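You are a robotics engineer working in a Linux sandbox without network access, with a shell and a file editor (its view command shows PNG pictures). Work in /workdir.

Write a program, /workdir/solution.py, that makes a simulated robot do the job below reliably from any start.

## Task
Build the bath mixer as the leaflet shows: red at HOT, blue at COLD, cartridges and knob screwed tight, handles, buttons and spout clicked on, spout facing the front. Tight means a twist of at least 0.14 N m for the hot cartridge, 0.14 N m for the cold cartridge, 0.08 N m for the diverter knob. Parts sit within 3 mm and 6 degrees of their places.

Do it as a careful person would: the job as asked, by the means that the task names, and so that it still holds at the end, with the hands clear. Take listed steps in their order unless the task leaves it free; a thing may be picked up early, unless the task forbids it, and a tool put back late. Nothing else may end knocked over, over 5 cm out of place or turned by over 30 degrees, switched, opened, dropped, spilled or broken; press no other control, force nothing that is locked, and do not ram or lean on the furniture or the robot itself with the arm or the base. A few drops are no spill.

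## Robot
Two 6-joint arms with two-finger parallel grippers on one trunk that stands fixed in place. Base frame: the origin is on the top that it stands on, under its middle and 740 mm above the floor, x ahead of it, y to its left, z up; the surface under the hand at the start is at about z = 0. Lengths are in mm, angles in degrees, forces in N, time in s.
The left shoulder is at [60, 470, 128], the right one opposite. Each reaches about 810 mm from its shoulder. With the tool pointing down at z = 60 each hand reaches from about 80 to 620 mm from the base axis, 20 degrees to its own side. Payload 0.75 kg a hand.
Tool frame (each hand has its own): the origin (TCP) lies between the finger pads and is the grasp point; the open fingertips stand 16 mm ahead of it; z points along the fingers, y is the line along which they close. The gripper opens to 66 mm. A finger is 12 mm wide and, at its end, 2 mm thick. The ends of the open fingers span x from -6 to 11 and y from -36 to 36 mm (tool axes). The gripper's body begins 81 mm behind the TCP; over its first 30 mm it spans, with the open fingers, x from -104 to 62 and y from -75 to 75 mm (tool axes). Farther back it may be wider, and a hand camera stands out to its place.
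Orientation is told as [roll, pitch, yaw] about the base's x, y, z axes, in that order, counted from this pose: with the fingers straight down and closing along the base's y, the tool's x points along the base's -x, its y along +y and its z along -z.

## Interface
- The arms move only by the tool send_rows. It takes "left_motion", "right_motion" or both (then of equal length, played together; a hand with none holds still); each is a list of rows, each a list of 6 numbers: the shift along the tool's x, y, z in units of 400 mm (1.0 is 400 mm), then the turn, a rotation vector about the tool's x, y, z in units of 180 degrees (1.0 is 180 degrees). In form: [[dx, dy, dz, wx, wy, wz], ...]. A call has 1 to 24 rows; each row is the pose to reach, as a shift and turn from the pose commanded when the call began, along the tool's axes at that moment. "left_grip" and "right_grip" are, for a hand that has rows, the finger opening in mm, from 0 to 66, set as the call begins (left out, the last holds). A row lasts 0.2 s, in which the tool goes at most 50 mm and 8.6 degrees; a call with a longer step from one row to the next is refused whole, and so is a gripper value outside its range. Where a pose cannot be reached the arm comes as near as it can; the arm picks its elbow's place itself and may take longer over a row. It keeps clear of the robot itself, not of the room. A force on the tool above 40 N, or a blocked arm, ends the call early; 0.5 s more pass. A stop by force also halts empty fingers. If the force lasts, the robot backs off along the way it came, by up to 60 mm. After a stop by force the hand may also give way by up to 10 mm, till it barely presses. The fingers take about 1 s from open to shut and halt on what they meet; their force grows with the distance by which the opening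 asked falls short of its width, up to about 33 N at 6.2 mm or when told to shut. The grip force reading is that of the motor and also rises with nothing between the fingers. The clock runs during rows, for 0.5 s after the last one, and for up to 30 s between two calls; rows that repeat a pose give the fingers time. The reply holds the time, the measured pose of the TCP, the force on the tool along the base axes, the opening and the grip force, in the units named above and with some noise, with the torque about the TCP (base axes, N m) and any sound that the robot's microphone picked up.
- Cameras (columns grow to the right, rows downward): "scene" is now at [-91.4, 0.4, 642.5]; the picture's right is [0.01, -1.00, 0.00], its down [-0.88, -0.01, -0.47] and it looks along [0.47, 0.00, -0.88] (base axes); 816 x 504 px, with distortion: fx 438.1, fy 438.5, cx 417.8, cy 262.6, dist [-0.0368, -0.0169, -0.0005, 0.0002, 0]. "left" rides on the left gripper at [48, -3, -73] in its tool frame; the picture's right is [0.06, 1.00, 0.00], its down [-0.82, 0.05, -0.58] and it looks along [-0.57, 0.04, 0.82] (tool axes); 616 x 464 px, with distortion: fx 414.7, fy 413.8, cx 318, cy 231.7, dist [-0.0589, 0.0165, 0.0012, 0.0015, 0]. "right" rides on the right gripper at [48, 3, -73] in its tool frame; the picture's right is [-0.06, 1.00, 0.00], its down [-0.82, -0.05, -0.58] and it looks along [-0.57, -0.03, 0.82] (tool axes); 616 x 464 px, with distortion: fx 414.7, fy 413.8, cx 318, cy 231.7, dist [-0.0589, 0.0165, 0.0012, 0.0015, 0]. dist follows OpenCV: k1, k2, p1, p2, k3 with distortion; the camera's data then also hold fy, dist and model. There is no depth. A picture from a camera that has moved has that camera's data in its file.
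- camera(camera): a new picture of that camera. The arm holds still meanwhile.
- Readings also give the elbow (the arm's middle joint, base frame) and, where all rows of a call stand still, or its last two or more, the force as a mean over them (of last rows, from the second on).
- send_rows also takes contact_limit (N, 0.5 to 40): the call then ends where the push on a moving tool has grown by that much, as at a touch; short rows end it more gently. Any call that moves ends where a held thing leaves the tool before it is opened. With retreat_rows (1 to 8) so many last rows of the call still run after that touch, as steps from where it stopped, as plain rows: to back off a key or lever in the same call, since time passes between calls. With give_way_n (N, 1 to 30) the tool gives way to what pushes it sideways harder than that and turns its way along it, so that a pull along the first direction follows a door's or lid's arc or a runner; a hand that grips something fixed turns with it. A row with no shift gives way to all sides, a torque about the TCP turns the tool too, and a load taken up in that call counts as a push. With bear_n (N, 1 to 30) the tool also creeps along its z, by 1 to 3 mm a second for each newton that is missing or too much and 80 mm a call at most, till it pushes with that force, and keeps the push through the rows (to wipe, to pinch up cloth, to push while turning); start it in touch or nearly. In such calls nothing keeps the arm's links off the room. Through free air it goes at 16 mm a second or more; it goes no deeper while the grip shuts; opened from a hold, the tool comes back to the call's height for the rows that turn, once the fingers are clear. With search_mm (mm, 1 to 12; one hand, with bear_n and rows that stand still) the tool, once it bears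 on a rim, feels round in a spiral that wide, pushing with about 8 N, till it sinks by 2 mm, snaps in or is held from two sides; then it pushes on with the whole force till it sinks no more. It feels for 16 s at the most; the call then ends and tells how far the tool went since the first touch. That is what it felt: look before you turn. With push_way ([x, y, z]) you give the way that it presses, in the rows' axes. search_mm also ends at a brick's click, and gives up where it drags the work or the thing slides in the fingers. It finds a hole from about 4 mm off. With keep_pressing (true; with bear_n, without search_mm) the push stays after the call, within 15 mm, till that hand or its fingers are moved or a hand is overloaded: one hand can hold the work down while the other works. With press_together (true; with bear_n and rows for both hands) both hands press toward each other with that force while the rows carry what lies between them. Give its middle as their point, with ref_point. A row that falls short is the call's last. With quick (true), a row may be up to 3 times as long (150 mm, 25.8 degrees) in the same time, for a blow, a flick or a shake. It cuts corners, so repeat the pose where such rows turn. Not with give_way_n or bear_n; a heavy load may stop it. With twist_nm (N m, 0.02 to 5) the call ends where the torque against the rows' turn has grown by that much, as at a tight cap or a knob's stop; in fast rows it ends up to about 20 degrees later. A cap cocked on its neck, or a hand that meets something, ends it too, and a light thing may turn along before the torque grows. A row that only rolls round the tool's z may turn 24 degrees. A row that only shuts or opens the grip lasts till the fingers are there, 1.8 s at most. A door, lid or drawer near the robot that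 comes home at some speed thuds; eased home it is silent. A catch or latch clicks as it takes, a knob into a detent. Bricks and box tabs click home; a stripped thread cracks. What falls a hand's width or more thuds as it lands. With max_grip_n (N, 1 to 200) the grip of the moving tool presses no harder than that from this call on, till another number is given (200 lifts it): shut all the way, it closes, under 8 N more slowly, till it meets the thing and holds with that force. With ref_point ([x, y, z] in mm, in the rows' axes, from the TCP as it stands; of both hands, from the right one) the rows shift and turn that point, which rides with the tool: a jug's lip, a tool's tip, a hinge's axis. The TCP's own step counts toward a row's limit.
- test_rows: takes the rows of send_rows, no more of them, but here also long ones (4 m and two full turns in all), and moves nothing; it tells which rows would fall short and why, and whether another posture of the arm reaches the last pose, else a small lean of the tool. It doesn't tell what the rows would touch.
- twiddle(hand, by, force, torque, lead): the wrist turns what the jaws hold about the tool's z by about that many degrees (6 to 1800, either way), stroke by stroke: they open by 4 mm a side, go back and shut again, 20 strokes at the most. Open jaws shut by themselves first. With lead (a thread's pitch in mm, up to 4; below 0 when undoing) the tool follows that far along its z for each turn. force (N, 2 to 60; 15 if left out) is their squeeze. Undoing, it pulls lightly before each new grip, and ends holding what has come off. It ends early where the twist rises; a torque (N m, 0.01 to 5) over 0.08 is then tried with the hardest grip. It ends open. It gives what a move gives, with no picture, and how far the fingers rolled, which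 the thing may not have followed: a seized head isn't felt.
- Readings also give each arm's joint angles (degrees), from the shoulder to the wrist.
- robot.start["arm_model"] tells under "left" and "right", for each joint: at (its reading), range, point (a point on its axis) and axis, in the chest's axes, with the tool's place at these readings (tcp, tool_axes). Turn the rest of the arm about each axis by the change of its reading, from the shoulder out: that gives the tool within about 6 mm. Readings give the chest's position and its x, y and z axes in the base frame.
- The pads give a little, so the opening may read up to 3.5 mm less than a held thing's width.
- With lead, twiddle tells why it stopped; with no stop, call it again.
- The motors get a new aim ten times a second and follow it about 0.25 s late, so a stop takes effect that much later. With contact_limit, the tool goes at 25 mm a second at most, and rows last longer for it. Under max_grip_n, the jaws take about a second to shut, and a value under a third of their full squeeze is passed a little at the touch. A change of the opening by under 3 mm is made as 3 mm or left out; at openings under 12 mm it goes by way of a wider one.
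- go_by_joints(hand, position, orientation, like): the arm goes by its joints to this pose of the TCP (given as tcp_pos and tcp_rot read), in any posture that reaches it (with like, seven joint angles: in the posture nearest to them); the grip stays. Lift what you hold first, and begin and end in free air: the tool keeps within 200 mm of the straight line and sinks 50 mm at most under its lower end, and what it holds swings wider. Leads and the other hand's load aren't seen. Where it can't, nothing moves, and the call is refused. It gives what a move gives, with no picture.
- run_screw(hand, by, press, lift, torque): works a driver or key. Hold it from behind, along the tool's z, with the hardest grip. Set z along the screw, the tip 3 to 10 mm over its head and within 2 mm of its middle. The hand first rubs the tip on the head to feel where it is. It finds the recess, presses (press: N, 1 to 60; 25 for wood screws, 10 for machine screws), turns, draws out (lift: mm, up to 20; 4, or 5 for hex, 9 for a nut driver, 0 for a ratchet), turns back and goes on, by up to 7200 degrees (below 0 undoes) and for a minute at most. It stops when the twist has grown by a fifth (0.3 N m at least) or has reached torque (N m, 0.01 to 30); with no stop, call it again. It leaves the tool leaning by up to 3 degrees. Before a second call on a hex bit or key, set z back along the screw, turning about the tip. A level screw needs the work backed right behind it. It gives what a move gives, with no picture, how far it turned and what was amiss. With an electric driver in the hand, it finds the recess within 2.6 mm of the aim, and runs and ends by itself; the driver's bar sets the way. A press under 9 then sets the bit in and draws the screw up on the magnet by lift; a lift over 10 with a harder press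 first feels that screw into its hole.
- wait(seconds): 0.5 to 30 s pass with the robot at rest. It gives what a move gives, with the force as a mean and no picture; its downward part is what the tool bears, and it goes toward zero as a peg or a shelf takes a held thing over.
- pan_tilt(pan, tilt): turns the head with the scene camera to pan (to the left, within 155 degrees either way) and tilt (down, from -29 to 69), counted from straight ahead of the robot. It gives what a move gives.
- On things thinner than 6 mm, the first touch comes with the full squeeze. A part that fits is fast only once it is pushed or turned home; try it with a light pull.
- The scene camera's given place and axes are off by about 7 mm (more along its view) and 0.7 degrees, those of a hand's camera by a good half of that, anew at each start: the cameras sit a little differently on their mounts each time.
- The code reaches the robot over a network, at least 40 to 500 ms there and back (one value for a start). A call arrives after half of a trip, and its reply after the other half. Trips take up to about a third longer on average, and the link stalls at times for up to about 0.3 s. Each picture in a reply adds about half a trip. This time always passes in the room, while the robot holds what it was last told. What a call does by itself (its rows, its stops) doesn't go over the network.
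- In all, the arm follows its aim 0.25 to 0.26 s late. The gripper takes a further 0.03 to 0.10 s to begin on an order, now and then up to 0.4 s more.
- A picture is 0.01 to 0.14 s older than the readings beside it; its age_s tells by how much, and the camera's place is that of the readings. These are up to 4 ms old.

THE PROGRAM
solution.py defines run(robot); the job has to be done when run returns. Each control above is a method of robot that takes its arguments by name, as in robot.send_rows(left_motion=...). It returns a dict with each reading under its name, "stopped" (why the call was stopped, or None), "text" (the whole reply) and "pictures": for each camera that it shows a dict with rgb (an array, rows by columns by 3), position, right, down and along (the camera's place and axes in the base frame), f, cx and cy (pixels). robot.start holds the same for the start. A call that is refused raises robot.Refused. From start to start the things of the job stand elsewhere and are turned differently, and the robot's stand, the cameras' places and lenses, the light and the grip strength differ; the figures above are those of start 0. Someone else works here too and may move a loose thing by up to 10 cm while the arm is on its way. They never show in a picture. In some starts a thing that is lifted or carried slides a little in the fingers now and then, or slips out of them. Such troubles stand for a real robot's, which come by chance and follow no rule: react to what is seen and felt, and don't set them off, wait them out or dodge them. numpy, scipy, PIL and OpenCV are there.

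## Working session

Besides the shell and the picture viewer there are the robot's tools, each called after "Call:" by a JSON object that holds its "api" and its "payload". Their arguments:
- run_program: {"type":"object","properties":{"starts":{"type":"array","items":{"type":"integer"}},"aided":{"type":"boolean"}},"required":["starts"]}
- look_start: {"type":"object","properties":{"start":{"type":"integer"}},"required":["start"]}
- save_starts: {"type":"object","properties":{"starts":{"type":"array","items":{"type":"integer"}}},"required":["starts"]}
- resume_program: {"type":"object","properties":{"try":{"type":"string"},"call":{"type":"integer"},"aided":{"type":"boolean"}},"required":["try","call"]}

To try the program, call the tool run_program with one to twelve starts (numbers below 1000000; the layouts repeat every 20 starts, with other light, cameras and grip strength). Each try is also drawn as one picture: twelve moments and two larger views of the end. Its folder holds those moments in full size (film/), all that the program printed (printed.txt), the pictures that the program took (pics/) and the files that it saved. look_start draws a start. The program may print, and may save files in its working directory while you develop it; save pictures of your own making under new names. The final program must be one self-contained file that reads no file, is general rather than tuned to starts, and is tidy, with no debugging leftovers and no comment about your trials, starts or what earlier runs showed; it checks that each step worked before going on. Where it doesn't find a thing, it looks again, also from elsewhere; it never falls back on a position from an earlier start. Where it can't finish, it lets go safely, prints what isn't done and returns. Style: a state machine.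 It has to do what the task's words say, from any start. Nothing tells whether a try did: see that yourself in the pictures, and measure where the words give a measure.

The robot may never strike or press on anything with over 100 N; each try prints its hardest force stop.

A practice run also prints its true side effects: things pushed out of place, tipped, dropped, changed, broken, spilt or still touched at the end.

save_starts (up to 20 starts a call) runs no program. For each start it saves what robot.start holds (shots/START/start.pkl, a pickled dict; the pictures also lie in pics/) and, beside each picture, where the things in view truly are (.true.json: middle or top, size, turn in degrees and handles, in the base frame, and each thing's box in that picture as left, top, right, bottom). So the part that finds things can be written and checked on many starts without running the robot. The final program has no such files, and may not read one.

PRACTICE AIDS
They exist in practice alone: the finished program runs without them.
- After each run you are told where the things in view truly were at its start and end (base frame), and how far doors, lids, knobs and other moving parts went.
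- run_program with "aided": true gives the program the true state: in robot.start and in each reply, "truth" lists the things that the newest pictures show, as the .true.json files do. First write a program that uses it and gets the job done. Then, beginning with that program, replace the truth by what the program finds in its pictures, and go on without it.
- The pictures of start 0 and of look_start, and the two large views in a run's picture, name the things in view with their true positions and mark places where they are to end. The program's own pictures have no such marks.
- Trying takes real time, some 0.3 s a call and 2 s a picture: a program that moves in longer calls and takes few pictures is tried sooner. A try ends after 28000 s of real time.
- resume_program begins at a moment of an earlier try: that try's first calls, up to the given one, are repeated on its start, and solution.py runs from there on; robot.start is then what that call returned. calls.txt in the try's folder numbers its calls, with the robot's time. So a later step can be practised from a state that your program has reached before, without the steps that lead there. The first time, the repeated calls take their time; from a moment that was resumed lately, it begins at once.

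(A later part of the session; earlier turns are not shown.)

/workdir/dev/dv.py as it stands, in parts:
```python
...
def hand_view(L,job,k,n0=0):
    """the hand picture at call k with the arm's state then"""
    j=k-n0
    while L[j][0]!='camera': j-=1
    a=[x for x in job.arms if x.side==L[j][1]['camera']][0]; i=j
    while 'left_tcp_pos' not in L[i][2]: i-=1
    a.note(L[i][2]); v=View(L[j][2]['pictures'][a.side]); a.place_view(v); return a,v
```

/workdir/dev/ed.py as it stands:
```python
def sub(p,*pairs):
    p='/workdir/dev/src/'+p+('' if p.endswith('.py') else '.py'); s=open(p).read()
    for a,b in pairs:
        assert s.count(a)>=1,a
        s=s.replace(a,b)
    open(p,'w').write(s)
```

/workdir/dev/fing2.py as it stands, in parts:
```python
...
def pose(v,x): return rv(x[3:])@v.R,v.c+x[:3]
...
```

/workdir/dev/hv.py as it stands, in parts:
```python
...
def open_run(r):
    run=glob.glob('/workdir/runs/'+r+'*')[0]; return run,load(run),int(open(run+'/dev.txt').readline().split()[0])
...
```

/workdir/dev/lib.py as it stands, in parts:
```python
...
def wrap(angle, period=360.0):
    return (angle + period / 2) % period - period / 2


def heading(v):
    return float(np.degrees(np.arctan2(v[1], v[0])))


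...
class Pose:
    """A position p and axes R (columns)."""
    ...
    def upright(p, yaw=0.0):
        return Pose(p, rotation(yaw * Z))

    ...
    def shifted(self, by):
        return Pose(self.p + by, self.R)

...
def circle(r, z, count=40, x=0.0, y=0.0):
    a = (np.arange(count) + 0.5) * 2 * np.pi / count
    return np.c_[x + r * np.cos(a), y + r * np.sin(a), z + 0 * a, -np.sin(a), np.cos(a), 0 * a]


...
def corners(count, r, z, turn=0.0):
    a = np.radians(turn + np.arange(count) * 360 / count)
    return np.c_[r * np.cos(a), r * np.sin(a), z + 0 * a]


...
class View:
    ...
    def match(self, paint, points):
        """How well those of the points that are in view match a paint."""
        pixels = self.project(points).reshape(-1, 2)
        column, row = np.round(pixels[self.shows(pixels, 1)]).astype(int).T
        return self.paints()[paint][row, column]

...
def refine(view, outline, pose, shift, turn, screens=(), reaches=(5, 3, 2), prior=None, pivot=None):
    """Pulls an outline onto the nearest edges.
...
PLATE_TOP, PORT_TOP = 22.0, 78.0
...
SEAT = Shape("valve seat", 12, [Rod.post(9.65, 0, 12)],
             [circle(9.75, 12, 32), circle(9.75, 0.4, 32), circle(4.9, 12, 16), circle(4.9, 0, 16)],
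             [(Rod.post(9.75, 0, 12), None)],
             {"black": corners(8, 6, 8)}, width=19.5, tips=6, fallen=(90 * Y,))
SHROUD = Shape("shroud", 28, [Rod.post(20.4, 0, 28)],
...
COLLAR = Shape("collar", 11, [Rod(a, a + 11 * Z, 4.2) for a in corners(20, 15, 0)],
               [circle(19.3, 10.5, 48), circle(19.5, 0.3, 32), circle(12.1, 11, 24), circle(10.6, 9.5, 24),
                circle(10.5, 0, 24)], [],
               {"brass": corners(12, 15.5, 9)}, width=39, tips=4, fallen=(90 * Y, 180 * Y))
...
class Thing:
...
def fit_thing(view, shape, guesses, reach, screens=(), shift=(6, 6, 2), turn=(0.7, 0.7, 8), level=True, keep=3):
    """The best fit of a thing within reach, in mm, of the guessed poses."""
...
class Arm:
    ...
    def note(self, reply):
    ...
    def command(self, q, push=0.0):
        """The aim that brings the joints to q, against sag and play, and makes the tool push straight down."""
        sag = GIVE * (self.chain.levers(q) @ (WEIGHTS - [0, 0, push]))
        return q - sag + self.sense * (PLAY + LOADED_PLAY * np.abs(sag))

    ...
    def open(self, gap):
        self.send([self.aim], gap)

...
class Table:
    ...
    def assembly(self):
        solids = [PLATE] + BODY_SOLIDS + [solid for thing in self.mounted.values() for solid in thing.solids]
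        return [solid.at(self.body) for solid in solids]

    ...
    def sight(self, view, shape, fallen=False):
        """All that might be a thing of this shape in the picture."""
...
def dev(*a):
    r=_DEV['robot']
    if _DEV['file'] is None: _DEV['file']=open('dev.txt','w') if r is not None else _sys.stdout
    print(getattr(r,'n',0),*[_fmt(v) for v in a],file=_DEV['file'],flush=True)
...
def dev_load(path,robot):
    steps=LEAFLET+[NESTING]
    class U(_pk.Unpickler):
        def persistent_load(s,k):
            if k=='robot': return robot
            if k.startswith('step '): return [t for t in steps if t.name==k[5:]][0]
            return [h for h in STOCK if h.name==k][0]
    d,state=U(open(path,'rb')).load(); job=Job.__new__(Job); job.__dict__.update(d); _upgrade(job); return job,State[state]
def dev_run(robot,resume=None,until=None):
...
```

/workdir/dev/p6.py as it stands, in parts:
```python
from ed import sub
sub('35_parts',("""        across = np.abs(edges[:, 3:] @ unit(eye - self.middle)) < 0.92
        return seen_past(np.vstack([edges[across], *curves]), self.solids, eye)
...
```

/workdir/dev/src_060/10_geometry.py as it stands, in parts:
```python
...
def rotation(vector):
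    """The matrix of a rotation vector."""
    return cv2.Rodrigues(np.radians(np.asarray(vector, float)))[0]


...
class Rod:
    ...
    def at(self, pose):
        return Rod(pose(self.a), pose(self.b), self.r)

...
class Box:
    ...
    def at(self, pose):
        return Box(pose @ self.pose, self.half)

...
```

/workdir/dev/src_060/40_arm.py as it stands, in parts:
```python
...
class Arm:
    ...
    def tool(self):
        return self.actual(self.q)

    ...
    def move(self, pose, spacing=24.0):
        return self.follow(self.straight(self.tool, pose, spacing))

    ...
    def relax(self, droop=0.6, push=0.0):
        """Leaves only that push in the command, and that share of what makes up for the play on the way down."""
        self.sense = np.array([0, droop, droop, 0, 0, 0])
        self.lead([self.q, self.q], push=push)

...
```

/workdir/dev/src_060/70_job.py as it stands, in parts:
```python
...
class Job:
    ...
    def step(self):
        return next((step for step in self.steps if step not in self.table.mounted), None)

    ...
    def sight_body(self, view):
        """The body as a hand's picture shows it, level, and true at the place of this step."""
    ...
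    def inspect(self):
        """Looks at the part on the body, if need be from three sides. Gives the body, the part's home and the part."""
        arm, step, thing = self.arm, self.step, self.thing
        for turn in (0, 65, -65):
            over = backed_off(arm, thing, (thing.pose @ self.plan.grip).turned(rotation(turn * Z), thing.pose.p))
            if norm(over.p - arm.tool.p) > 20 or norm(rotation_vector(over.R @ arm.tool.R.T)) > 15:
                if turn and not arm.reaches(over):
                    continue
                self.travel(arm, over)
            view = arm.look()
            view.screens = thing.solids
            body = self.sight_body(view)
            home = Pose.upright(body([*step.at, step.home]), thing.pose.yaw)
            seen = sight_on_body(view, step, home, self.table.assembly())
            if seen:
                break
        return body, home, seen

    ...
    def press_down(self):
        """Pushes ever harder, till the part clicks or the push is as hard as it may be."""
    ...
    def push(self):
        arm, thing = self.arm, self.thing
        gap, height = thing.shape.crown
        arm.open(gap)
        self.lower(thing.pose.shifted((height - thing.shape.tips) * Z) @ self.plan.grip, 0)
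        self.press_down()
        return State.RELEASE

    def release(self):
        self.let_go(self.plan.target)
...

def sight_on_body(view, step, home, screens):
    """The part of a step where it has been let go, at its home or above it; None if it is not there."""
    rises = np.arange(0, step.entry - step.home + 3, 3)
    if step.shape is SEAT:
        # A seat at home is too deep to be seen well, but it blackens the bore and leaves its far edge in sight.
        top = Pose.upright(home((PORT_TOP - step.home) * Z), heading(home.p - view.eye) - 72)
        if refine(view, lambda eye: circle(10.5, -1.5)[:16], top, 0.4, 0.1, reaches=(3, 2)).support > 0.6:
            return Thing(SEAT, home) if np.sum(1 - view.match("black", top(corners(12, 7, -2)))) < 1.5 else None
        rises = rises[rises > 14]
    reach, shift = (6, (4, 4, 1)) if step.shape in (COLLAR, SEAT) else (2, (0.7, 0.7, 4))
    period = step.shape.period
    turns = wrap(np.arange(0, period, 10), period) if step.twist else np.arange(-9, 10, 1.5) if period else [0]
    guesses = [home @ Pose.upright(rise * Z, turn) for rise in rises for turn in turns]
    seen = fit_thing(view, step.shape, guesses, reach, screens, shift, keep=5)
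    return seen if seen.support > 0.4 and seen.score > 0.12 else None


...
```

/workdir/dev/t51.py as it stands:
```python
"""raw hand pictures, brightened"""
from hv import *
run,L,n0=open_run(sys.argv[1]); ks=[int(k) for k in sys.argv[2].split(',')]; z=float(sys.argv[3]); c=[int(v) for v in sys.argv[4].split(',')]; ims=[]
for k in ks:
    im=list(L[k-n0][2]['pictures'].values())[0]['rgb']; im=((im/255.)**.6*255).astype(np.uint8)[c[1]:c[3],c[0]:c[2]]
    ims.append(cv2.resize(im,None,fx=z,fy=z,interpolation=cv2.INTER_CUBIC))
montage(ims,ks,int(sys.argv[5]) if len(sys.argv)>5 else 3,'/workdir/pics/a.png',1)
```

View /workdir/pics/a.png

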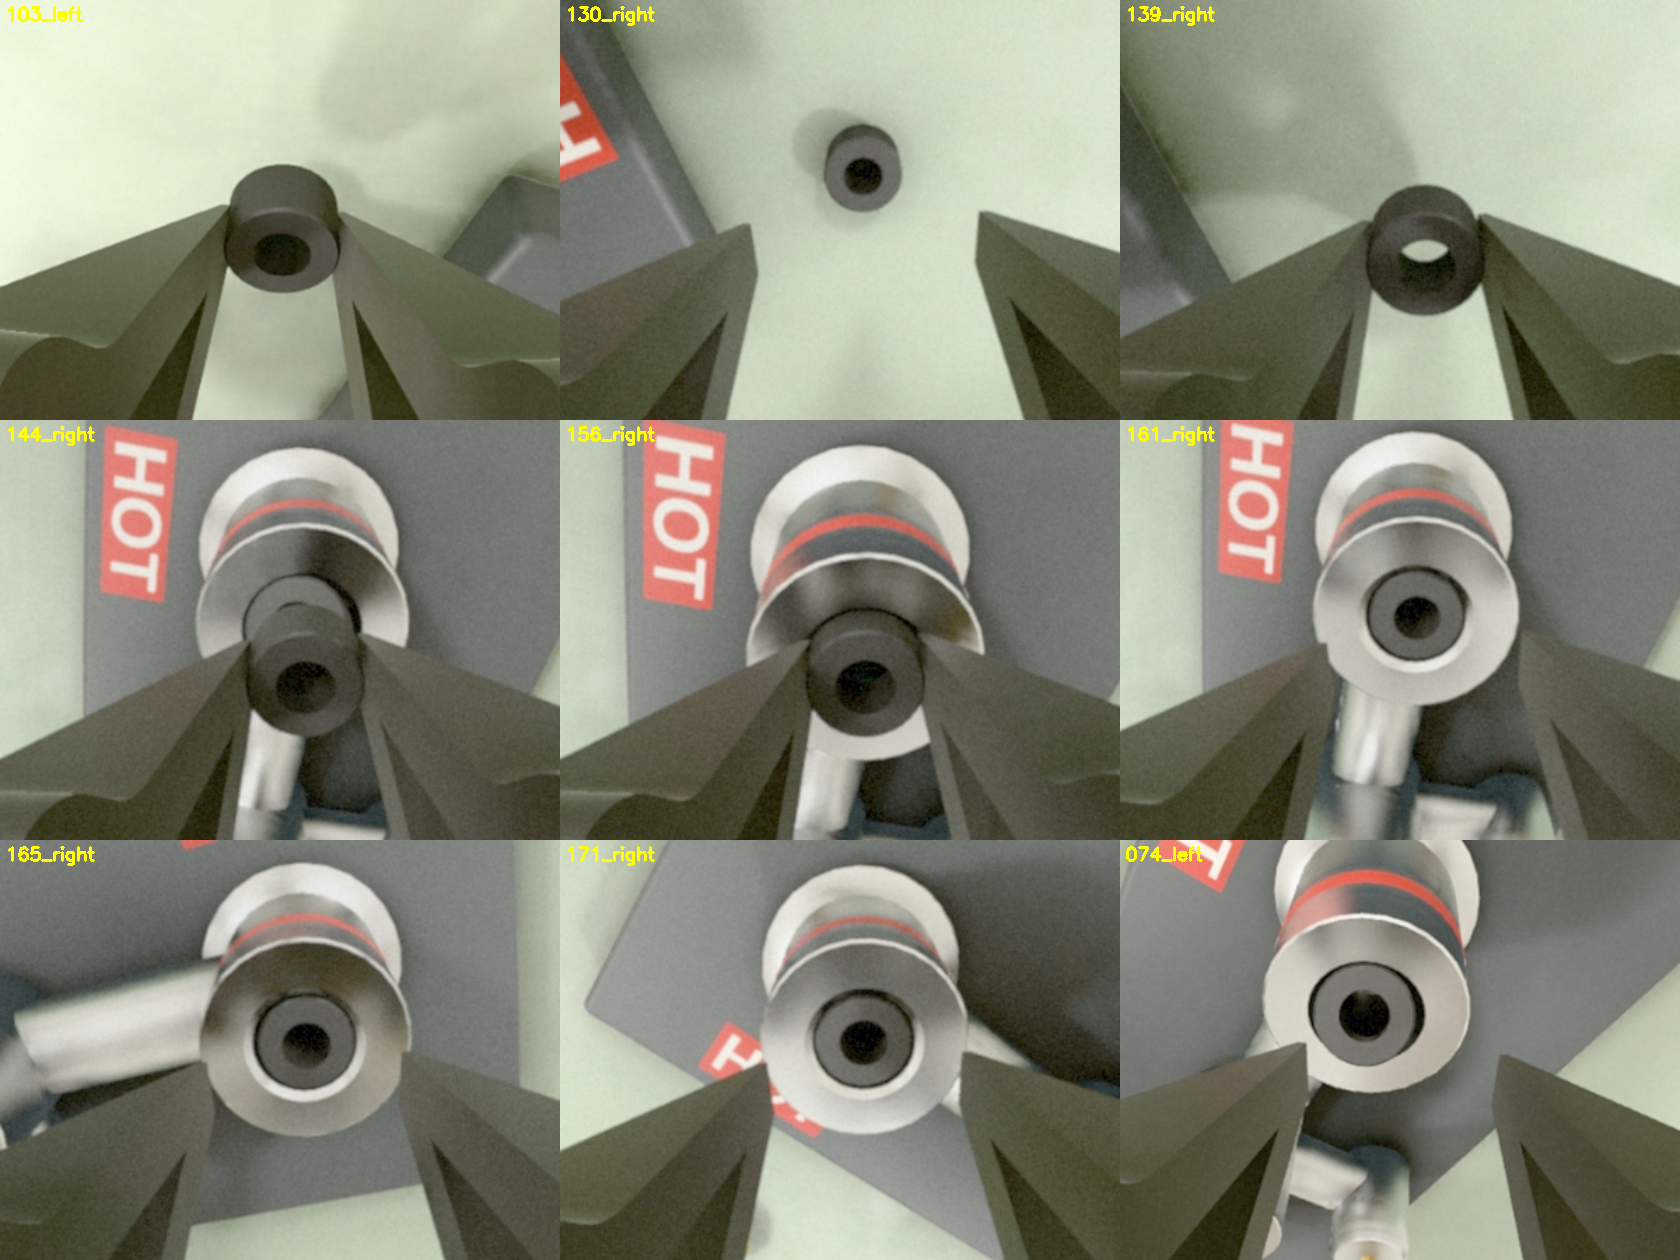

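```bash
cd /workdir/dev; python3 build.py; cat build.py; python3 build.py dev 1; tail -1 ../solution.py
```

```text
"""build.py            -> lib.py
build.py final      -> self-contained solution.py
build.py dev [checkpoint|-] [until] -> solution.py stub running lib with dev hooks
build.py eN.py      -> stub + experiment"""
import glob,sys,os,re
d=os.path.dirname(os.path.abspath(__file__))
src='\n\n'.join(open(f).read() for f in sorted(glob.glob(d+'/src/*.py')))
open(d+'/lib.py','w').write(src.replace('#D ','')+'\n\n'+open(d+'/devhooks.py').read())
head="import sys\nsys.path.insert(0,'/workdir/dev')\nfrom lib import *\n"
a=sys.argv[1:]+[None]*3
if a[0]=='final': open(d+'/../solution.py','w').write(re.sub(r'^ *#D .*\n','',src,flags=re.M))
elif a[0]=='dev':
    ck=None
    if a[1] and a[1]!='-': r,n=a[1].split(':'); ck=sorted(glob.glob(f'/workdir/runs/{r}*/ck/{n}*.ck'),key=os.path.getmtime)[0]; print(ck)
    open(d+'/../solution.py','w').write(head+f"def run(robot): dev_run(robot,{ck!r},{a[2]})\n")
elif a[0]: open(d+'/../solution.py','w').write(head+open(d+'/'+a[0]).read())
    Job(robot).run()Traceback (most recent call last):
  File "/workdir/dev/build.py", line 14, in <module>
    if a[1] and a[1]!='-': r,n=a[1].split(':'); ck=sorted(glob.glob(f'/workdir/runs/{r}*/ck/{n}*.ck'),key=os.path.getmtime)[0]; print(ck)
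                           ^^^
ValueError: not enough values to unpack (expected 2, got 1)
```

```bash
cd /workdir/dev; cat > e60.py <<'E'
import lib
def run(robot):
    lib.MOST_TROUBLES=0
    dev_run(robot,None,1)
E
python3 build.py e60.py; tail -4 ../solution.py; for r in ../runs/05[579]_*; do awk '/-- INSERT .* valve seat/{f=1} /-- RELEASE/{f=0} / plan /{p=$(NF-3)} f&&/inserted/{printf "%s %s %s %s lean %s | ", $3,$4,$5,$6,p} END{print ""}' $r/dev.txt; done
```

```text
import lib
def run(robot):
    lib.MOST_TROUBLES=0
    dev_run(robot,None,1)
[-0.3 -0.2 -0.2] -0.24 lean 0.00 | [0.6 0.8 0.1] 0.07 lean 0.00 | 
[0.6 0.4 -0.8] -0.76 lean 0.00 | [0.4 0.2 2.0] 0.06 lean 12.0 | 
[-0.6 -0.3 -0.3] -0.42 lean 0.00 | [0.5 -0.5 -2.2] -2.17 lean 0.00 | 
[-1.0 -0.2 0.1] 0.07 lean 0.00 | [-0.6 0.5 0.2] 0.21 lean 0.00 | 
[-0.4 -0.9 0.8] -0.10 lean 2.00 | [0.5 -0.6 -0.2] -0.22 lean 0.00 | 
[-0.8 0.3 -0.6] -0.60 lean 0.00 | [1.0 0.5 0.0] -0.14 lean 0.00 | 
[1.2 -0.0 0.6] -0.40 lean 0.00 | [-1.0 0.2 0.0] 0.01 lean 0.00 | 
[0.7 0.2 0.7] -0.66 lean 0.00 | [-0.1 0.3 1.0] 0.73 lean 10.0 | 
[0.6 -0.4 1.4] -0.04 lean 8.0 | [0.1 -0.7 -0.7] -0.75 lean 0.00 | 
[-0.6 -0.3 0.3] -0.59 lean 0.00 | [0.2 -0.7 0.8] -0.11 lean 0.00 | 
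[-0.1 0.4 -0.9] -0.88 lean 0.00 | [0.3 -0.4 0.4] 0.37 lean 0.00 | 
[0.8 0.1 0.3] 0.20 lean 0.00 | [1.1 -0.0 0.5] 0.48 lean 0.00 | 
[-0.1 -0.1 -0.0] -0.05 lean 0.00 | [-0.8 0.3 0.1] 0.13 lean 0.00 | 
[-0.7 -0.4 0.5] 0.33 lean 8.0 | [0.8 0.1 0.2] 0.24 lean 0.00 | 
[-0.4 0.6 -0.0] -0.02 lean 0.00 | [0.1 -0.7 -1.1] -1.13 lean 0.00 | 
[0.7 0.5 -0.1] -0.14 lean 0.00 | [0.6 -0.4 -0.7] -0.75 lean 0.16 | 
[-0.4 -0.3 1.6] 0.72 lean 14.0 | [-0.4 -0.7 -0.1] -0.08 lean 0.00 | 
[0.0 -1.0 -0.8] -0.85 lean 0.00 | [0.7 -0.4 0.0] 0.04 lean 0.00 | 
[-0.6 -0.1 -0.5] -0.47 lean 0.00 | [0.1 0.3 0.5] 0.52 lean 0.00 | 
[0.7 -0.2 -0.6] -0.56 lean 0.00 | [0.4 -0.4 0.2] 0.20 lean 0.00 | 
[0.4 -0.3 0.5] 0.49 lean 0.00 | [0.3 -0.4 -1.2] -1.24 lean 0.00 | 
[-0.2 -0.2 1.7] 1.68 lean 0.00 | [-0.4 0.9 0.3] 0.26 lean 0.00 | 
[-0.7 0.9 0.3] 0.25 lean 0.00 | [0.1 -0.8 -1.6] -1.58 lean 0.00 | 
[-0.2 -0.3 0.7] 0.09 lean 0.00 | [0.5 -0.5 0.1] 0.01 lean 0.00 | 
[0.4 -0.3 -1.4] -1.38 lean 0.00 | [0.0 -1.2 -1.4] -1.39 lean 0.00 | 
[0.5 -0.5 0.3] -0.10 lean 0.00 | [0.6 0.7 3.4] 2.45 lean 0.00 | 
[0.5 -0.4 0.0] -0.65 lean 0.00 | [-0.1 -0.3 1.4] 1.41 lean 0.00 | 
[0.3 -0.6 0.8] -0.38 lean 0.00 | [0.0 0.1 0.4] -0.53 lean 0.00 | 
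[-0.8 0.8 4.1] 4.1 lean 0.00 | [-0.4 1.0 -1.5] -1.51 lean 0.00 | [0.6 0.7 1.5] -0.16 lean 0.00 | 
[-0.8 -0.4 -1.3] -1.34 lean 0.00 | [-0.2 -0.4 0.3] 0.05 lean 0.00 | 
[-0.3 -0.5 2.3] -0.64 lean 14.0 | [-0.3 -0.6 0.2] 0.19 lean 0.00 | 
[-0.2 -0.4 2.3] -0.55 lean 0.00 | [-0.3 0.3 0.7] -0.31 lean 0.00 | 
[-0.5 -0.7 0.5] 0.49 lean 0.00 | [-0.9 0.1 -0.1] -0.15 lean 0.00 | 
[-0.4 0.4 0.2] 0.19 lean 0.00 | [-0.1 -0.0 -0.2] -0.15 lean 0.00 | 
```

Call:
{"api": "run_program", "payload": {"starts": [327]}}

```text
start 327: the program ran to its end; ended at 132 s after 60 calls; force stops 0; side effects: none; picture: runs/061_start327/film.png
truly, at the start (base frame, mm): valve seat middle [552.0, 124.0, 6.0], turned -89.0 degrees; valve shroud middle [309.0, 417.0, 14.0], turned 33.0 degrees; valve seat middle [527.0, 36.0, 6.0], turned -171.0 degrees; valve shroud middle [200.0, -248.0, 14.0], turned -23.0 degrees; spout collar middle [229.0, -28.0, 6.0], turned -65.0 degrees; hot cartridge middle [409.0, 269.0, 35.0], turned -92.0 degrees; hot cross handle middle [304.0, 229.0, 14.0], turned -81.0 degrees; hot index button middle [405.0, 164.0, 20.0], turned -92.0 degrees; cold cartridge middle [407.0, 214.0, 35.0], turned -92.0 degrees; cold cross handle middle [141.0, 64.0, 14.0], turned 108.0 degrees; cold index button middle [403.0, 119.0, 20.0], turned -92.0 degrees; bath spout middle [458.0, -449.0, 13.0], turned 48.0 degrees; diverter knob middle [331.0, -316.0, 15.0], turned -154.0 degrees; bath mixer body middle [370.0, -100.0, 42.0], turned -90.0 degrees; cartridge block middle [406.0, 194.0, 9.0], turned -92.0 degrees; spout block middle [458.0, -376.0, 36.0], turned -122.0 degrees
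truly, at the end (base frame, mm): valve seat middle [358.0, -10.0, 59.0], turned -134.0 degrees; valve shroud middle [309.0, 417.0, 14.0], turned 33.0 degrees; valve seat middle [527.0, 36.0, 6.0], turned -171.0 degrees; valve shroud middle [200.0, -248.0, 14.0], turned -23.0 degrees; spout collar middle [229.0, -28.0, 6.0], turned -65.0 degrees; hot cartridge middle [409.0, 269.0, 35.0], turned -92.0 degrees; hot cross handle middle [304.0, 229.0, 14.0], turned -81.0 degrees; hot index button middle [405.0, 164.0, 20.0], turned -92.0 degrees; cold cartridge middle [407.0, 214.0, 35.0], turned -92.0 degrees; cold cross handle middle [141.0, 64.0, 14.0], turned 108.0 degrees; cold index button middle [403.0, 119.0, 20.0], turned -92.0 degrees; bath spout middle [458.0, -449.0, 13.0], turned 48.0 degrees; diverter knob middle [331.0, -316.0, 15.0], turned -154.0 degrees
hot valve seat: mounted
The mixer is built.
```

```bash
cd /workdir/runs; tail -32 061_start327/dev.txt | cut -c1-200; diff <(head -60 060_start327/calls.txt) 061_start327/calls.txt | head -20; tail -22 061_start327/calls.txt | tr '\n' ';'
```

```text
26 table [366.9 -98.8 0.0] blo81(457,-374) blo64(402,196) col84(225,-28) but83(399,121) but83(401,166) kno75(328,-314) shr72(197,-248) sea71(523,39) sea70(548,127) shr65(304,419) car64(404,271) han63(
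26 -- CHOOSE hot valve seat t 61.2
26 plan left hot valve seat 19.9 [547.9 127.0 0.0] [353.6 -8.9 72.5] [-36.0 56.0 40.0 3.0 78.0 -38.0] [-57.0 40.0 55.0 -2.0 77.0 0.0] lean 8.0 tilt 0.02 0.00
26 -- APPROACH hot valve seat t 61.2
30 seen [-1.3 -1.0 -0.8] 0.00 0.93 0.68 0.00
30 lies 0.15 1.61 1:1.66 90:0.73
30 plan left hot valve seat 19.7 [546.6 126.0 -0.7] [353.6 -8.9 72.5] [-36.0 55.0 40.0 3.0 78.0 -39.0] [-57.0 40.0 55.0 -2.0 77.0 0.0] lean 8.0 tilt 0.00 0.00
30 -- GRASP hot valve seat t 88.3
34 seen [-0.7 0.0 -0.0] 0.00 0.90 0.79 0.00
40 at grasp [-0.6 -0.0 -2.2]
42 grip 18.5 33.1
44 held [0.1 0.0 0.2] [0.3 3.7 -0.5] 0.78 0.69 0.78 0.00 18.5
44 -- CARRY hot valve seat t 106.4
47 -- INSERT hot valve seat t 112.6
48 held [0.2 -0.1 -0.6] [0.0 -0.1 -0.1] 0.84 0.84 0.84 0.00 17.8
48 body [-0.7 -0.6 0.2] -0.14 0.76 180
49 lined up [-0.2 -0.1 8.0]
50 lowered [-0.6 -0.4 10.1] 0.00 4.3
51 lowered [-0.4 -0.6 7.8] 0.00 4.4
52 lowered [-0.4 -0.0 4.0] 0.00 4.9
53 lowered [-0.7 0.3 0.2] 0.00 5.1
54 held [0.2 -0.0 -0.3] [-0.1 -0.2 0.1] 0.78 0.75 0.78 0.00 17.8
54 body [0.1 0.2 -0.2] 0.10 0.76 170
54 inserted [-0.8 0.1 0.6] 0.57 
54 -- RELEASE hot valve seat t 118.9
57 -- CHECK hot valve seat t 122.5
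58 body [0.2 -0.1 -0.0] 0.01 0.78 232
58 check [0.0 0.0 0.0] -0.01 0.00 0.00 0.00 False
58 PRINT hot valve seat: mounted
58 -- CHOOSE  t 122.5
58 -- FINISH  t 122.5
60 PRINT The mixer is built.
3c3
< 3 13.9 s send_rows
---
> 3 14.0 s send_rows
7,60c7,60
< 7 24.8 s send_rows
< 8 28.2 s send_rows
< 9 28.3 s camera
< 10 32.1 s send_rows
< 11 32.2 s camera
< 12 37.9 s send_rows
< 13 41.4 s send_rows
< 14 46.8 s send_rows
< 15 49.6 s send_rows
< 16 49.7 s camera
< 17 53.3 s send_rows
< 18 53.5 s camera
< 19 59.2 s send_rows
< 20 62.0 s send_rows
< 21 63.1 s pan_tilt
39 101.8 s send_rows;40 102.8 s send_rows;41 104.0 s send_rows;42 105.2 s send_rows;43 106.4 s send_rows;44 106.5 s camera;45 108.6 s send_rows;46 111.6 s send_rows;47 112.6 s send_rows;48 112.7 s camera;49 114.2 s send_rows;50 115.4 s send_rows;51 116.6 s send_rows;52 117.7 s send_rows;53 118.9 s send_rows;54 119.0 s camera;55 120.3 s send_rows;56 121.3 s send_rows;57 122.5 s send_rows;58 122.6 s camera;59 128.3 s send_rows;60 131.5 s send_rows;
```

```bash
cd /workdir/dev; export OMP_NUM_THREADS=1; PYTHONPATH=. python3 - <<'E'
from ed import sub
sub('35_parts',("width=19.5, tips=6, fallen=(90 * Y,))","width=19.5, tips=6, crown=(15, 12), fallen=(90 * Y,))"))
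s=open('src/70_job.py').read()
a=s.index("def sight_on_body"); b=s.index("def run(robot)")
s=s[:a]+'''def sight_on_body(view, step, home, screens, lowest=0):
    """The part of a step where it has been let go, at its home or above it; None if it is not there."""
    rises, period = np.arange(lowest, step.entry - step.home + 3, 3), step.shape.period
    reach, shift = (6, (4, 4, 1)) if step.shape in (COLLAR, SEAT) else (2, (0.7, 0.7, 4))
    turns = wrap(np.arange(0, period, 10), period) if step.twist else np.arange(-9, 10, 1.5) if period else [0]
    guesses = [home @ Pose.upright(rise * Z, turn) for rise in rises for turn in turns]
    seen = fit_thing(view, step.shape, guesses, reach, screens, shift, keep=5)
    return seen if seen.support > 0.4 and seen.score > 0.12 else None


def sight_seat(view, step, home, screens):
    """A seat at home is too deep to be seen well, but it blackens the bore and leaves its far edge in sight."""
    top = Pose.upright(home((PORT_TOP - step.home) * Z), heading(home.p - view.eye) - 72)
    black = np.sum(1 - view.match("black", top(corners(12, 7, -2)))) < 1.5
    if refine(view, lambda eye: circle(10.5, -1.5)[:16], top, 0.4, 0.1, reaches=(3, 2)).support > 0.6:
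        return Thing(SEAT, home) if black else None
    seen = sight_on_body(view, step, home, screens, 15)
    if seen and seen.pose.p[2] > top.p[2] - 3:
        return seen
    return Thing(SEAT, home.shifted(18 * Z)) if seen or black else None     # cocked in the mouth of the bore


'''+s[b:]
open('src/70_job.py','w').write(s)
sub('70_job',("seen = sight_on_body(view, step, home, self.table.assembly())","seen = (sight_seat if step.shape is SEAT else sight_on_body)(view, step, home, self.table.assembly())"))
E
cat > e61.py <<'E'
import lib
def run(robot):
    load=lib.dev_load
    def patched(path,r):
        job,state=load(path,r)
        for arm in job.arms:
            arm.note(r.start); arm.aim=arm.command(arm.q)
        return job,state
    lib.dev_load=patched
    lib.MOST_TROUBLES=5
    dev_run(robot,'/workdir/runs/061_start327/ck/57_CHECK.ck',1)
E
python3 build.py e61.py; cat t64.py
```

```text
"""false positives of sight_on_body: fit parts that are not yet there in CHECK pictures"""
from hv import *
from collections import defaultdict
from multiprocessing import Pool
def one(run):
    out=[]
    lines=open(run+'/dev.txt').read().splitlines(); L=load(run); n0=int(lines[0].split()[0])
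    for l in lines:
        if ' check ' not in l: continue
        k=int(l.split()[0]); job=ck_at(run,k); before=ck_at(run,k,True)
        if len(job.table.mounted)==len(before.table.mounted): continue
        w=l.split(); out.append(('T',before.step.shape.name,float(w[-4]),float(w[-3]),run[-11:],k))
        a,v=hand_view(L,job,k,n0); job.steps=LEAFLET
        try: body=before.sight_body(v)
        except Exception: continue
        seenat=set()
        for s in LEAFLET:
            if s in job.table.mounted or s.at in seenat: continue
            seenat.add(s.at); home=body@Pose([*s.at,s.home])
            whole=outline_at(v,s.shape.outline,home)
            if len(whole)<10 or v.shows(v.project(whole[:,:3])).mean()<0.7: continue
            v.screens=[]
            t=sight_on_body(v,s,home,job.table.assembly())
            out.append(('F',s.shape.name,t.support if t else -1,t.score if t else -1,run[-11:],k))
    return out
if __name__=='__main__':
    R=[o for r in Pool(2).map(one,sorted(glob.glob('/workdir/runs/04[2-4]*'))) for o in r]
    for n in dict.fromkeys(r[1] for r in R):
        T=np.array([r[2:4] for r in R if r[:2]==('T',n)]); F=[r for r in R if r[:2]==('F',n)]
        print(n,len(T),'true support',np.sort(T[:,0])[:4],'score',np.sort(T[:,1])[:4],'| absent',len(F),[('%.2f/%.2f'%r[2:4],*r[4:]) for r in F if r[2]>=0][:6])
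```

Call:
{"api": "resume_program", "payload": {"try": "060_start327", "call": 58}}

```text
start 327: the program ran to its end; ended at 172 s after 31 calls; force stops 0; side effects: none; picture: runs/062_start327/film.png
truly, at the start (base frame, mm): valve seat middle [552.0, 124.0, 6.0], turned -89.0 degrees; valve shroud middle [309.0, 417.0, 14.0], turned 33.0 degrees; valve seat middle [527.0, 36.0, 6.0], turned -171.0 degrees; valve shroud middle [200.0, -248.0, 14.0], turned -23.0 degrees; spout collar middle [229.0, -28.0, 6.0], turned -65.0 degrees; hot cartridge middle [409.0, 269.0, 35.0], turned -92.0 degrees; hot cross handle middle [304.0, 229.0, 14.0], turned -81.0 degrees; hot index button middle [405.0, 164.0, 20.0], turned -92.0 degrees; cold cartridge middle [407.0, 214.0, 35.0], turned -92.0 degrees; cold cross handle middle [141.0, 64.0, 14.0], turned 108.0 degrees; cold index button middle [403.0, 119.0, 20.0], turned -92.0 degrees; bath spout middle [458.0, -449.0, 13.0], turned 48.0 degrees; diverter knob middle [331.0, -316.0, 15.0], turned -154.0 degrees; bath mixer body middle [370.0, -100.0, 42.0], turned -90.0 degrees; cartridge block middle [406.0, 194.0, 9.0], turned -92.0 degrees; spout block middle [458.0, -376.0, 36.0], turned -122.0 degrees
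truly, at the end (base frame, mm): valve seat middle [358.0, -9.0, 59.0], turned -132.0 degrees; valve shroud middle [309.0, 417.0, 14.0], turned 33.0 degrees; valve seat middle [527.0, 36.0, 6.0], turned -171.0 degrees; valve shroud middle [200.0, -248.0, 14.0], turned -23.0 degrees; spout collar middle [229.0, -28.0, 6.0], turned -65.0 degrees; hot cartridge middle [409.0, 269.0, 35.0], turned -92.0 degrees; hot cross handle middle [304.0, 229.0, 14.0], turned -81.0 degrees; hot index button middle [405.0, 164.0, 20.0], turned -92.0 degrees; cold cartridge middle [407.0, 214.0, 35.0], turned -92.0 degrees; cold cross handle middle [141.0, 64.0, 14.0], turned 108.0 degrees; cold index button middle [403.0, 119.0, 20.0], turned -92.0 degrees; bath spout middle [458.0, -449.0, 13.0], turned 48.0 degrees; diverter knob middle [331.0, -316.0, 15.0], turned -154.0 degrees
hot valve seat: the part is not pressed home
hot valve seat: the part is not pressed home
hot valve seat: mounted
The mixer is built.
```

```bash
cd /workdir/dev; cut -c1-160 ../runs/062_start327/dev.txt; ks=$(grep " check " ../runs/062_start327/dev.txt | awk '{print $1}' | paste -sd,); python3 t51.py 062_start327 $ks 2 150,0,450,260 3
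```

```text
57 -- CHECK hot valve seat t 127.2
58 body [0.1 -0.1 0.1] 0.09 0.85 198
58 check [0.0 0.0 18.0] -0.09 0.00 0.00 0.00 False
58 PRINT hot valve seat: the part is not pressed home
58 -- PUSH hot valve seat t 127.2
63 lined up [-0.4 -0.3 2.7]
64 lowered [-0.4 -0.5 2.3] 0.00 8.7
65 lowered [-0.4 -0.5 2.3] 4.5 10.0
66 lowered [-0.4 -0.5 2.3] 9.0 12.8
66 -- RELEASE hot valve seat t 137.2
69 -- CHECK hot valve seat t 140.4
70 body [0.1 0.2 -0.2] -0.05 0.83 223
70 check [0.0 0.0 18.0] -0.04 0.00 0.00 0.00 False
70 PRINT hot valve seat: the part is not pressed home
70 -- PUSH hot valve seat t 140.4
79 lined up [-0.7 -0.5 3.7]
80 lowered [-1.0 -0.1 -3.6] 0.00 4.1
81 press 8 [-0.3 -0.2 -0.9] [-6.9 10.7 4.8] 13.8 
82 press 12 [-0.3 -0.0 -1.1] [5.4 -8.1 19.1] 13.7 
82 -- RELEASE hot valve seat t 155.2
85 -- CHECK hot valve seat t 163.0
86 body [-0.6 0.4 -0.1] 0.06 0.80 228
86 check [0.0 0.0 0.0] -0.10 0.00 0.00 0.00 False
86 PRINT hot valve seat: mounted
86 -- CHOOSE  t 163.0
86 -- FINISH  t 163.0
88 PRINT The mixer is built.
```

View /workdir/pics/a.png

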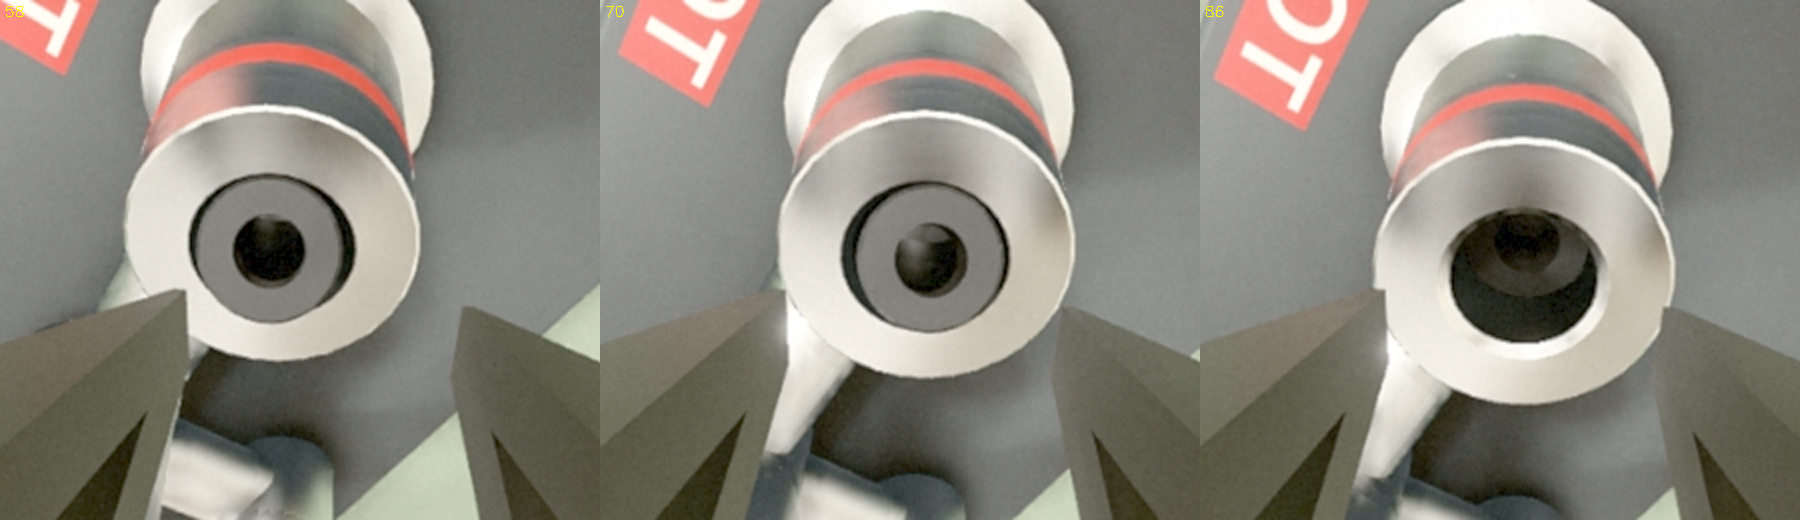

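```bash
cd /workdir/dev; export OMP_NUM_THREADS=1; PYTHONPATH=. python3 - <<'E'
from ed import sub
sub('35_parts',("crown=(15, 12)","crown=(11, 12)"))
sub('70_job',("""@ self.plan.grip, 0)
        self.press_down()
""","""@ self.plan.grip, 0)
        self.press_down()
        arm.relax()
        arm.move(arm.tool.shifted(6 * Z), 6)
"""),("Thing(SEAT, home.shifted(18 * Z))","Thing(SEAT, home.shifted(20 * Z))"))
E
python3 build.py e61.py
```

```text
(no output)
```

Call:
{"api": "resume_program", "payload": {"try": "060_start327", "call": 58}}

```text
start 327: the program ran to its end; ended at 156 s after 19 calls; force stops 0; side effects: none; picture: runs/063_start327/film.png
truly, at the start (base frame, mm): valve seat middle [552.0, 124.0, 6.0], turned -89.0 degrees; valve shroud middle [309.0, 417.0, 14.0], turned 33.0 degrees; valve seat middle [527.0, 36.0, 6.0], turned -171.0 degrees; valve shroud middle [200.0, -248.0, 14.0], turned -23.0 degrees; spout collar middle [229.0, -28.0, 6.0], turned -65.0 degrees; hot cartridge middle [409.0, 269.0, 35.0], turned -92.0 degrees; hot cross handle middle [304.0, 229.0, 14.0], turned -81.0 degrees; hot index button middle [405.0, 164.0, 20.0], turned -92.0 degrees; cold cartridge middle [407.0, 214.0, 35.0], turned -92.0 degrees; cold cross handle middle [141.0, 64.0, 14.0], turned 108.0 degrees; cold index button middle [403.0, 119.0, 20.0], turned -92.0 degrees; bath spout middle [458.0, -449.0, 13.0], turned 48.0 degrees; diverter knob middle [331.0, -316.0, 15.0], turned -154.0 degrees; bath mixer body middle [370.0, -100.0, 42.0], turned -90.0 degrees; cartridge block middle [406.0, 194.0, 9.0], turned -92.0 degrees; spout block middle [458.0, -376.0, 36.0], turned -122.0 degrees
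truly, at the end (base frame, mm): valve seat middle [357.0, -10.0, 59.0], turned -142.0 degrees; valve shroud middle [309.0, 417.0, 14.0], turned 33.0 degrees; valve seat middle [527.0, 36.0, 6.0], turned -171.0 degrees; valve shroud middle [200.0, -248.0, 14.0], turned -23.0 degrees; spout collar middle [229.0, -28.0, 6.0], turned -65.0 degrees; hot cartridge middle [409.0, 269.0, 35.0], turned -92.0 degrees; hot cross handle middle [304.0, 229.0, 14.0], turned -81.0 degrees; hot index button middle [405.0, 164.0, 20.0], turned -92.0 degrees; cold cartridge middle [407.0, 214.0, 35.0], turned -92.0 degrees; cold cross handle middle [141.0, 64.0, 14.0], turned 108.0 degrees; cold index button middle [403.0, 119.0, 20.0], turned -92.0 degrees; bath spout middle [458.0, -449.0, 13.0], turned 48.0 degrees; diverter knob middle [331.0, -316.0, 15.0], turned -154.0 degrees
hot valve seat: the part is not pressed home
hot valve seat: mounted
The mixer is built.
```

```bash
cd /workdir/dev; export OMP_NUM_THREADS=1; PYTHONPATH=. python3 - <<'E'
from ed import sub
sub('70_job',("""        for turn in (0, 65, -65):
            over =""","""        sight, seen = sight_seat if step.shape is SEAT else sight_on_body, None
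        for turn in (0, 65, -65):
            over ="""),
("""            seen = (sight_seat if step.shape is SEAT else sight_on_body)(view, step, home, self.table.assembly())
            if seen:
""","""            seen = sight(view, step, home, self.table.assembly()) or seen
            if seen and seen.support:
"""),
("""    if refine(view, lambda eye: circle(10.5, -1.5)[:16], top, 0.4, 0.1, reaches=(3, 2)).support > 0.6:
        return Thing(SEAT, home) if black else None
""","""    edge = refine(view, lambda eye: circle(10.5, -1.5)[:16], top, 0.4, 0.1, reaches=(3, 2))
    if edge.support > 0.6:
        return Thing(SEAT, home, support=edge.support) if black else None
"""),
("""    return Thing(SEAT, home.shifted(20 * Z)) if seen or black else None     # cocked in the mouth of the bore
""","""    cocked = home.shifted(20 * Z)       # in the mouth of the bore
    return Thing(SEAT, cocked, support=seen.support if seen else 0) if seen or black else None
"""))
E
python3 build.py; cat > t95.py <<'E'
from hv import *
from multiprocessing import Pool
def one(run):
    out=[]
    run,L,n0=open_run(os.path.basename(run)); last=None
    for l in open(run+'/dev.txt'):
        w=l.split()
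        if len(w)>3 and w[1]=='--': last=w
        if len(w)>2 and w[1]=='body' and last and last[2]=='CHECK' and 'seat' in last:
            k=int(w[0]); job,_=dev_load(run+'/ck/%s_CHECK.ck'%last[0],None); a,v=hand_view(L,job,k,n0)
            step,thing=job.step,job.thing; v.screens=thing.solids
            body=job.sight_body(v); home=Pose.upright(body([*step.at,step.home]),thing.pose.yaw)
            top = Pose.upright(home((PORT_TOP - step.home) * Z), heading(home.p - v.eye) - 72)
            black=np.sum(1 - v.match("black", top(corners(12, 7, -2))))
            edge = refine(v, lambda eye: circle(10.5, -1.5)[:16], top, 0.4, 0.1, reaches=(3, 2)).support
            seen=sight_on_body(v,step,home,job.table.assembly(),15)
            out.append((round(edge,2),round(float(black),1),seen and (round(seen.support,2),round(seen.pose.p[2]-home.p[2])),run[-12:],k))
    return out
if __name__=='__main__':
    R=[o for r in Pool(2).map(one,sorted(glob.glob('/workdir/runs/05[579]*')+glob.glob('/workdir/runs/049*')+glob.glob('/workdir/runs/06[23]*'))) for o in r]
    print(len(R)); print(sorted(R,key=lambda r:r[0])[:10]); print(sorted(R,key=lambda r:-r[1])[:6]); print([r for r in R if r[2]][:10])
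E
python3 t95.py | sed 's/np.float64//g'
```

```text
96
[(0.06, 9.0, (0.56, 21), '062_start327', 58), (0.06, 9.0, (0.5, 18), '063_start327', 58), (0.12, 10.2, (0.4, 22), '062_start327', 70), (1.0, 0.0, (0.46, 19), '049_start111', 56), (1.0, 0.0, (0.56, 19), '049_start111', 88), (1.0, 0.0, (0.6, 19), '049_start114', 49), (1.0, 0.0, (0.52, 18), '049_start131', 62), (1.0, 0.0, (0.56, 18), '049_start131', 95), (1.0, 0.0, (0.6, 20), '/049_start86', 56), (1.0, 0.0, (0.54, 20), '/049_start86', 125)]
[(0.12, 10.2, (0.4, 22), '062_start327', 70), (0.06, 9.0, (0.56, 21), '062_start327', 58), (0.06, 9.0, (0.5, 18), '063_start327', 58), (1.0, 0.1, (0.67, 20), '/049_start94', 87), (1.0, 0.0, (0.46, 19), '049_start111', 56), (1.0, 0.0, (0.56, 19), '049_start111', 88)]
[(1.0, 0.0, (0.46, 19), '049_start111', 56), (1.0, 0.0, (0.56, 19), '049_start111', 88), (1.0, 0.0, (0.6, 19), '049_start114', 49), (1.0, 0.0, (0.52, 18), '049_start131', 62), (1.0, 0.0, (0.56, 18), '049_start131', 95), (1.0, 0.0, (0.6, 20), '/049_start86', 56), (1.0, 0.0, (0.54, 20), '/049_start86', 125), (1.0, 0.0, (0.56, 18), '/049_start88', 58), (1.0, 0.0, (0.62, 21), '/049_start88', 90), (1.0, 0.0, (0.54, 19), '/049_start89', 49)]
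```

```bash
cd /workdir/dev; export OMP_NUM_THREADS=1; cat > t96.py <<'E'
from hv import *
from multiprocessing import Pool
def fits(v,top,screens):
    cocked=[top@Pose(R=rotation(tip))@Pose(-SEAT.middle) for tip in corners(8,28,0)]
    a=fit_thing(v,SEAT,cocked+[top.shifted(-12*Z)],3,screens,(1.5,1.5,2),(8,8,1),level=False,keep=6)
    b=fit_thing(v,SEAT,[top],14,screens,(4,4,1),keep=5)
    return 'cocked %.2f/%.2f tilt %.0f mid %s | rim %.2f/%.2f %s'%(a.support,a.score,a.pose.tilt,(a.middle-top.p).round(1),b.support,b.score,(b.pose.p-top.p).round(1))
def one(run):
    out=[]
    run,L,n0=open_run(os.path.basename(run)); last=None
    for l in open(run+'/dev.txt'):
        w=l.split()
        if len(w)>3 and w[1]=='--': last=w; first=True
        if len(w)>2 and w[1]=='body' and last and 'seat' in last and (last[2]=='CHECK' and '/06' in run or last[2]=='INSERT' and first):
            first=False
            k=int(w[0]); job,_=dev_load(run+'/ck/%s_%s.ck'%(last[0],last[2]),None); a,v=hand_view(L,job,k,n0)
            step,thing=job.step,job.thing; v.screens=SEAT.at(a.tool@job.held) if job.held is not None else []
            body=job.sight_body(v); top=Pose.upright(body([*step.at,PORT_TOP]),0)
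            out.append(' '.join([run[-12:],last[2],str(k),fits(v,top,job.table.assembly()+v.screens)]))
    return out
if __name__=='__main__':
    for r in Pool(2).map(one,sorted(glob.glob('/workdir/runs/059*')[:5]+glob.glob('/workdir/runs/06[23]*'))): print('\n'.join(r))
E
python3 t96.py; sed -n '/def paint/,/def peaks/p' src/20_vision.py | head -70
```

```text
059_start245 INSERT 45 cocked 0.28/0.00 tilt 28 mid [-2.   0.2  0.2] | rim 0.29/0.27 [ 1.  14.4 -0.3]
059_start245 INSERT 85 cocked 0.44/0.34 tilt 29 mid [-0.3 -0.8  0.1] | rim 0.50/0.00 [-0.1 -2.4  0.2]
059_start300 INSERT 44 cocked 0.35/0.00 tilt 27 mid [-0.9 -0.  -0.3] | rim 0.17/0.16 [-2.8 11.3 -0. ]
059_start300 INSERT 107 cocked 0.39/0.00 tilt 27 mid [-0.8  0.2  0.7] | rim 0.33/0.17 [-1.9 -4.8  0.5]
059_start304 INSERT 40 cocked 0.32/0.00 tilt 28 mid [0.2 0.2 0.5] | rim 0.26/0.20 [-4.9 10.5  0.1]
059_start304 INSERT 109 cocked 0.39/0.23 tilt 29 mid [ 0.5 -1.1 -0. ] | rim 0.28/0.23 [ -0.5 -12.5  -0.1]
059_start313 INSERT 42 cocked 0.32/0.20 tilt 27 mid [-0.2  1.1 -0. ] | rim 0.20/0.13 [-0.1 14.7 -0.6]
059_start313 INSERT 107 cocked 0.40/0.39 tilt 28 mid [-1.   0.2 -0.1] | rim 0.39/0.39 [-0.7 -1.4  0.2]
059_start314 INSERT 38 cocked 0.29/0.00 tilt 29 mid [ 0.6  0.9 -1.1] | rim 0.24/0.23 [-2.3  5.8 -0. ]
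059_start314 INSERT 68 cocked 0.48/0.38 tilt 27 mid [ 0.2 -0.5  0.7] | rim 0.34/0.29 [-2.4 -5.   0.1]
062_start327 CHECK 58 cocked 0.91/0.09 tilt 31 mid [-1.5 -0.3  0.3] | rim 0.41/0.13 [-4.4  7.   0.4]
062_start327 CHECK 70 cocked 0.96/0.08 tilt 27 mid [-0.5  0.4  0.3] | rim 0.43/0.11 [-2.8  5.9 -0.2]
062_start327 CHECK 86 cocked 0.38/0.38 tilt 27 mid [-0.6  0.5  1.2] | rim 0.31/0.31 [-4.   6.8 -0.6]
063_start327 CHECK 58 cocked 0.91/0.07 tilt 31 mid [-1.5 -0.2  0.4] | rim 0.44/0.13 [-4.4  6.9  0.4]
063_start327 CHECK 74 cocked 0.42/0.42 tilt 31 mid [-0.4  1.4 -1.1] | rim 0.33/0.33 [-4.   6.7 -0.3]
    def paints(self):
        """For each paint a map, from 0 to 1, of how well the pixels match it."""
        if self._paints is None:
            ratio = np.log((self.smooth + 8) / (self.table + 8)).astype(np.float32)
            light, red, blue = ratio[..., 1], ratio[..., 0] - ratio[..., 1], ratio[..., 2] - ratio[..., 1]
            lit = ramp(ratio.max(2), -1.5, -1.0)
            plain = ramp(np.hypot(red - 0.1, blue - 0.1), 0.16, 0.09)
            self._paints = {
                "table": ramp(np.hypot(red, 0.7 * blue + 0.01), 0.1, 0.05) * lit,
                "black": ramp(ratio.max(2), -0.8, -1.3),
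                "chrome": plain * ramp(red + blue, 0.04, 0.13) * ramp(light, -1.7, -1.2),
                "white": plain * ramp(red + blue, 0.04, 0.12) * ramp(light, -0.1, 0.2),
                "brass": ramp(blue, -0.35, -0.6) * ramp(red, 0.1, 0.2) * ramp(red, 0.85, 0.65) * lit,
                "wood": ramp(np.hypot(red - 0.32, 0.6 * (blue + 0.22)), 0.2, 0.12) * lit,
                "red": ramp(red + 0.35 * np.minimum(blue, 0), 0.35, 0.6) * lit,
                "blue": ramp(blue - red, 0.2, 0.45) * ramp(blue, 0.1, 0.25) * ramp(ratio[..., 2], -1.6, -1.1)}
            self._paints["coloured"] = np.maximum(self._paints["red"], self._paints["blue"])
        return self._paints

    def match(self, paint, points):
        """How well those of the points that are in view match a paint."""
        pixels = self.project(points).reshape(-1, 2)
        column, row = np.round(pixels[self.shows(pixels, 1)]).astype(int).T
        return self.paints()[paint][row, column]

    def sample(self, paint, points):
        """A paint's map at a two-way array of points; 0 out of view."""
        pixels = self.project(points).astype(np.float32)
        return cv2.remap(self.paints()[paint], pixels, None, cv2.INTER_LINEAR)

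    def without(self, solids):
        """The view with these solids blotted out; the larger they are, the wider the margin."""
        covered = np.zeros((self.height, self.width), np.uint8)
        for solid in solids:
            points = solid.skin()
            points = points[(points - self.eye) @ self.pose.R[:, 2] > 30]
            if len(points):
                hull = cv2.convexHull(np.round(self.project(points)).astype(np.int32))
                cv2.fillConvexPoly(covered, hull, 1)
                cv2.polylines(covered, [hull], True, 1, 1 + int((4 + solid.bound / 28) * self.scale(points.mean(0))))
        self.paints(), self.energy()
        rest = copy.copy(self)
        rest.clear = self.clear & (covered == 0)
        return rest

    def peaks(self, paint, blur):
```

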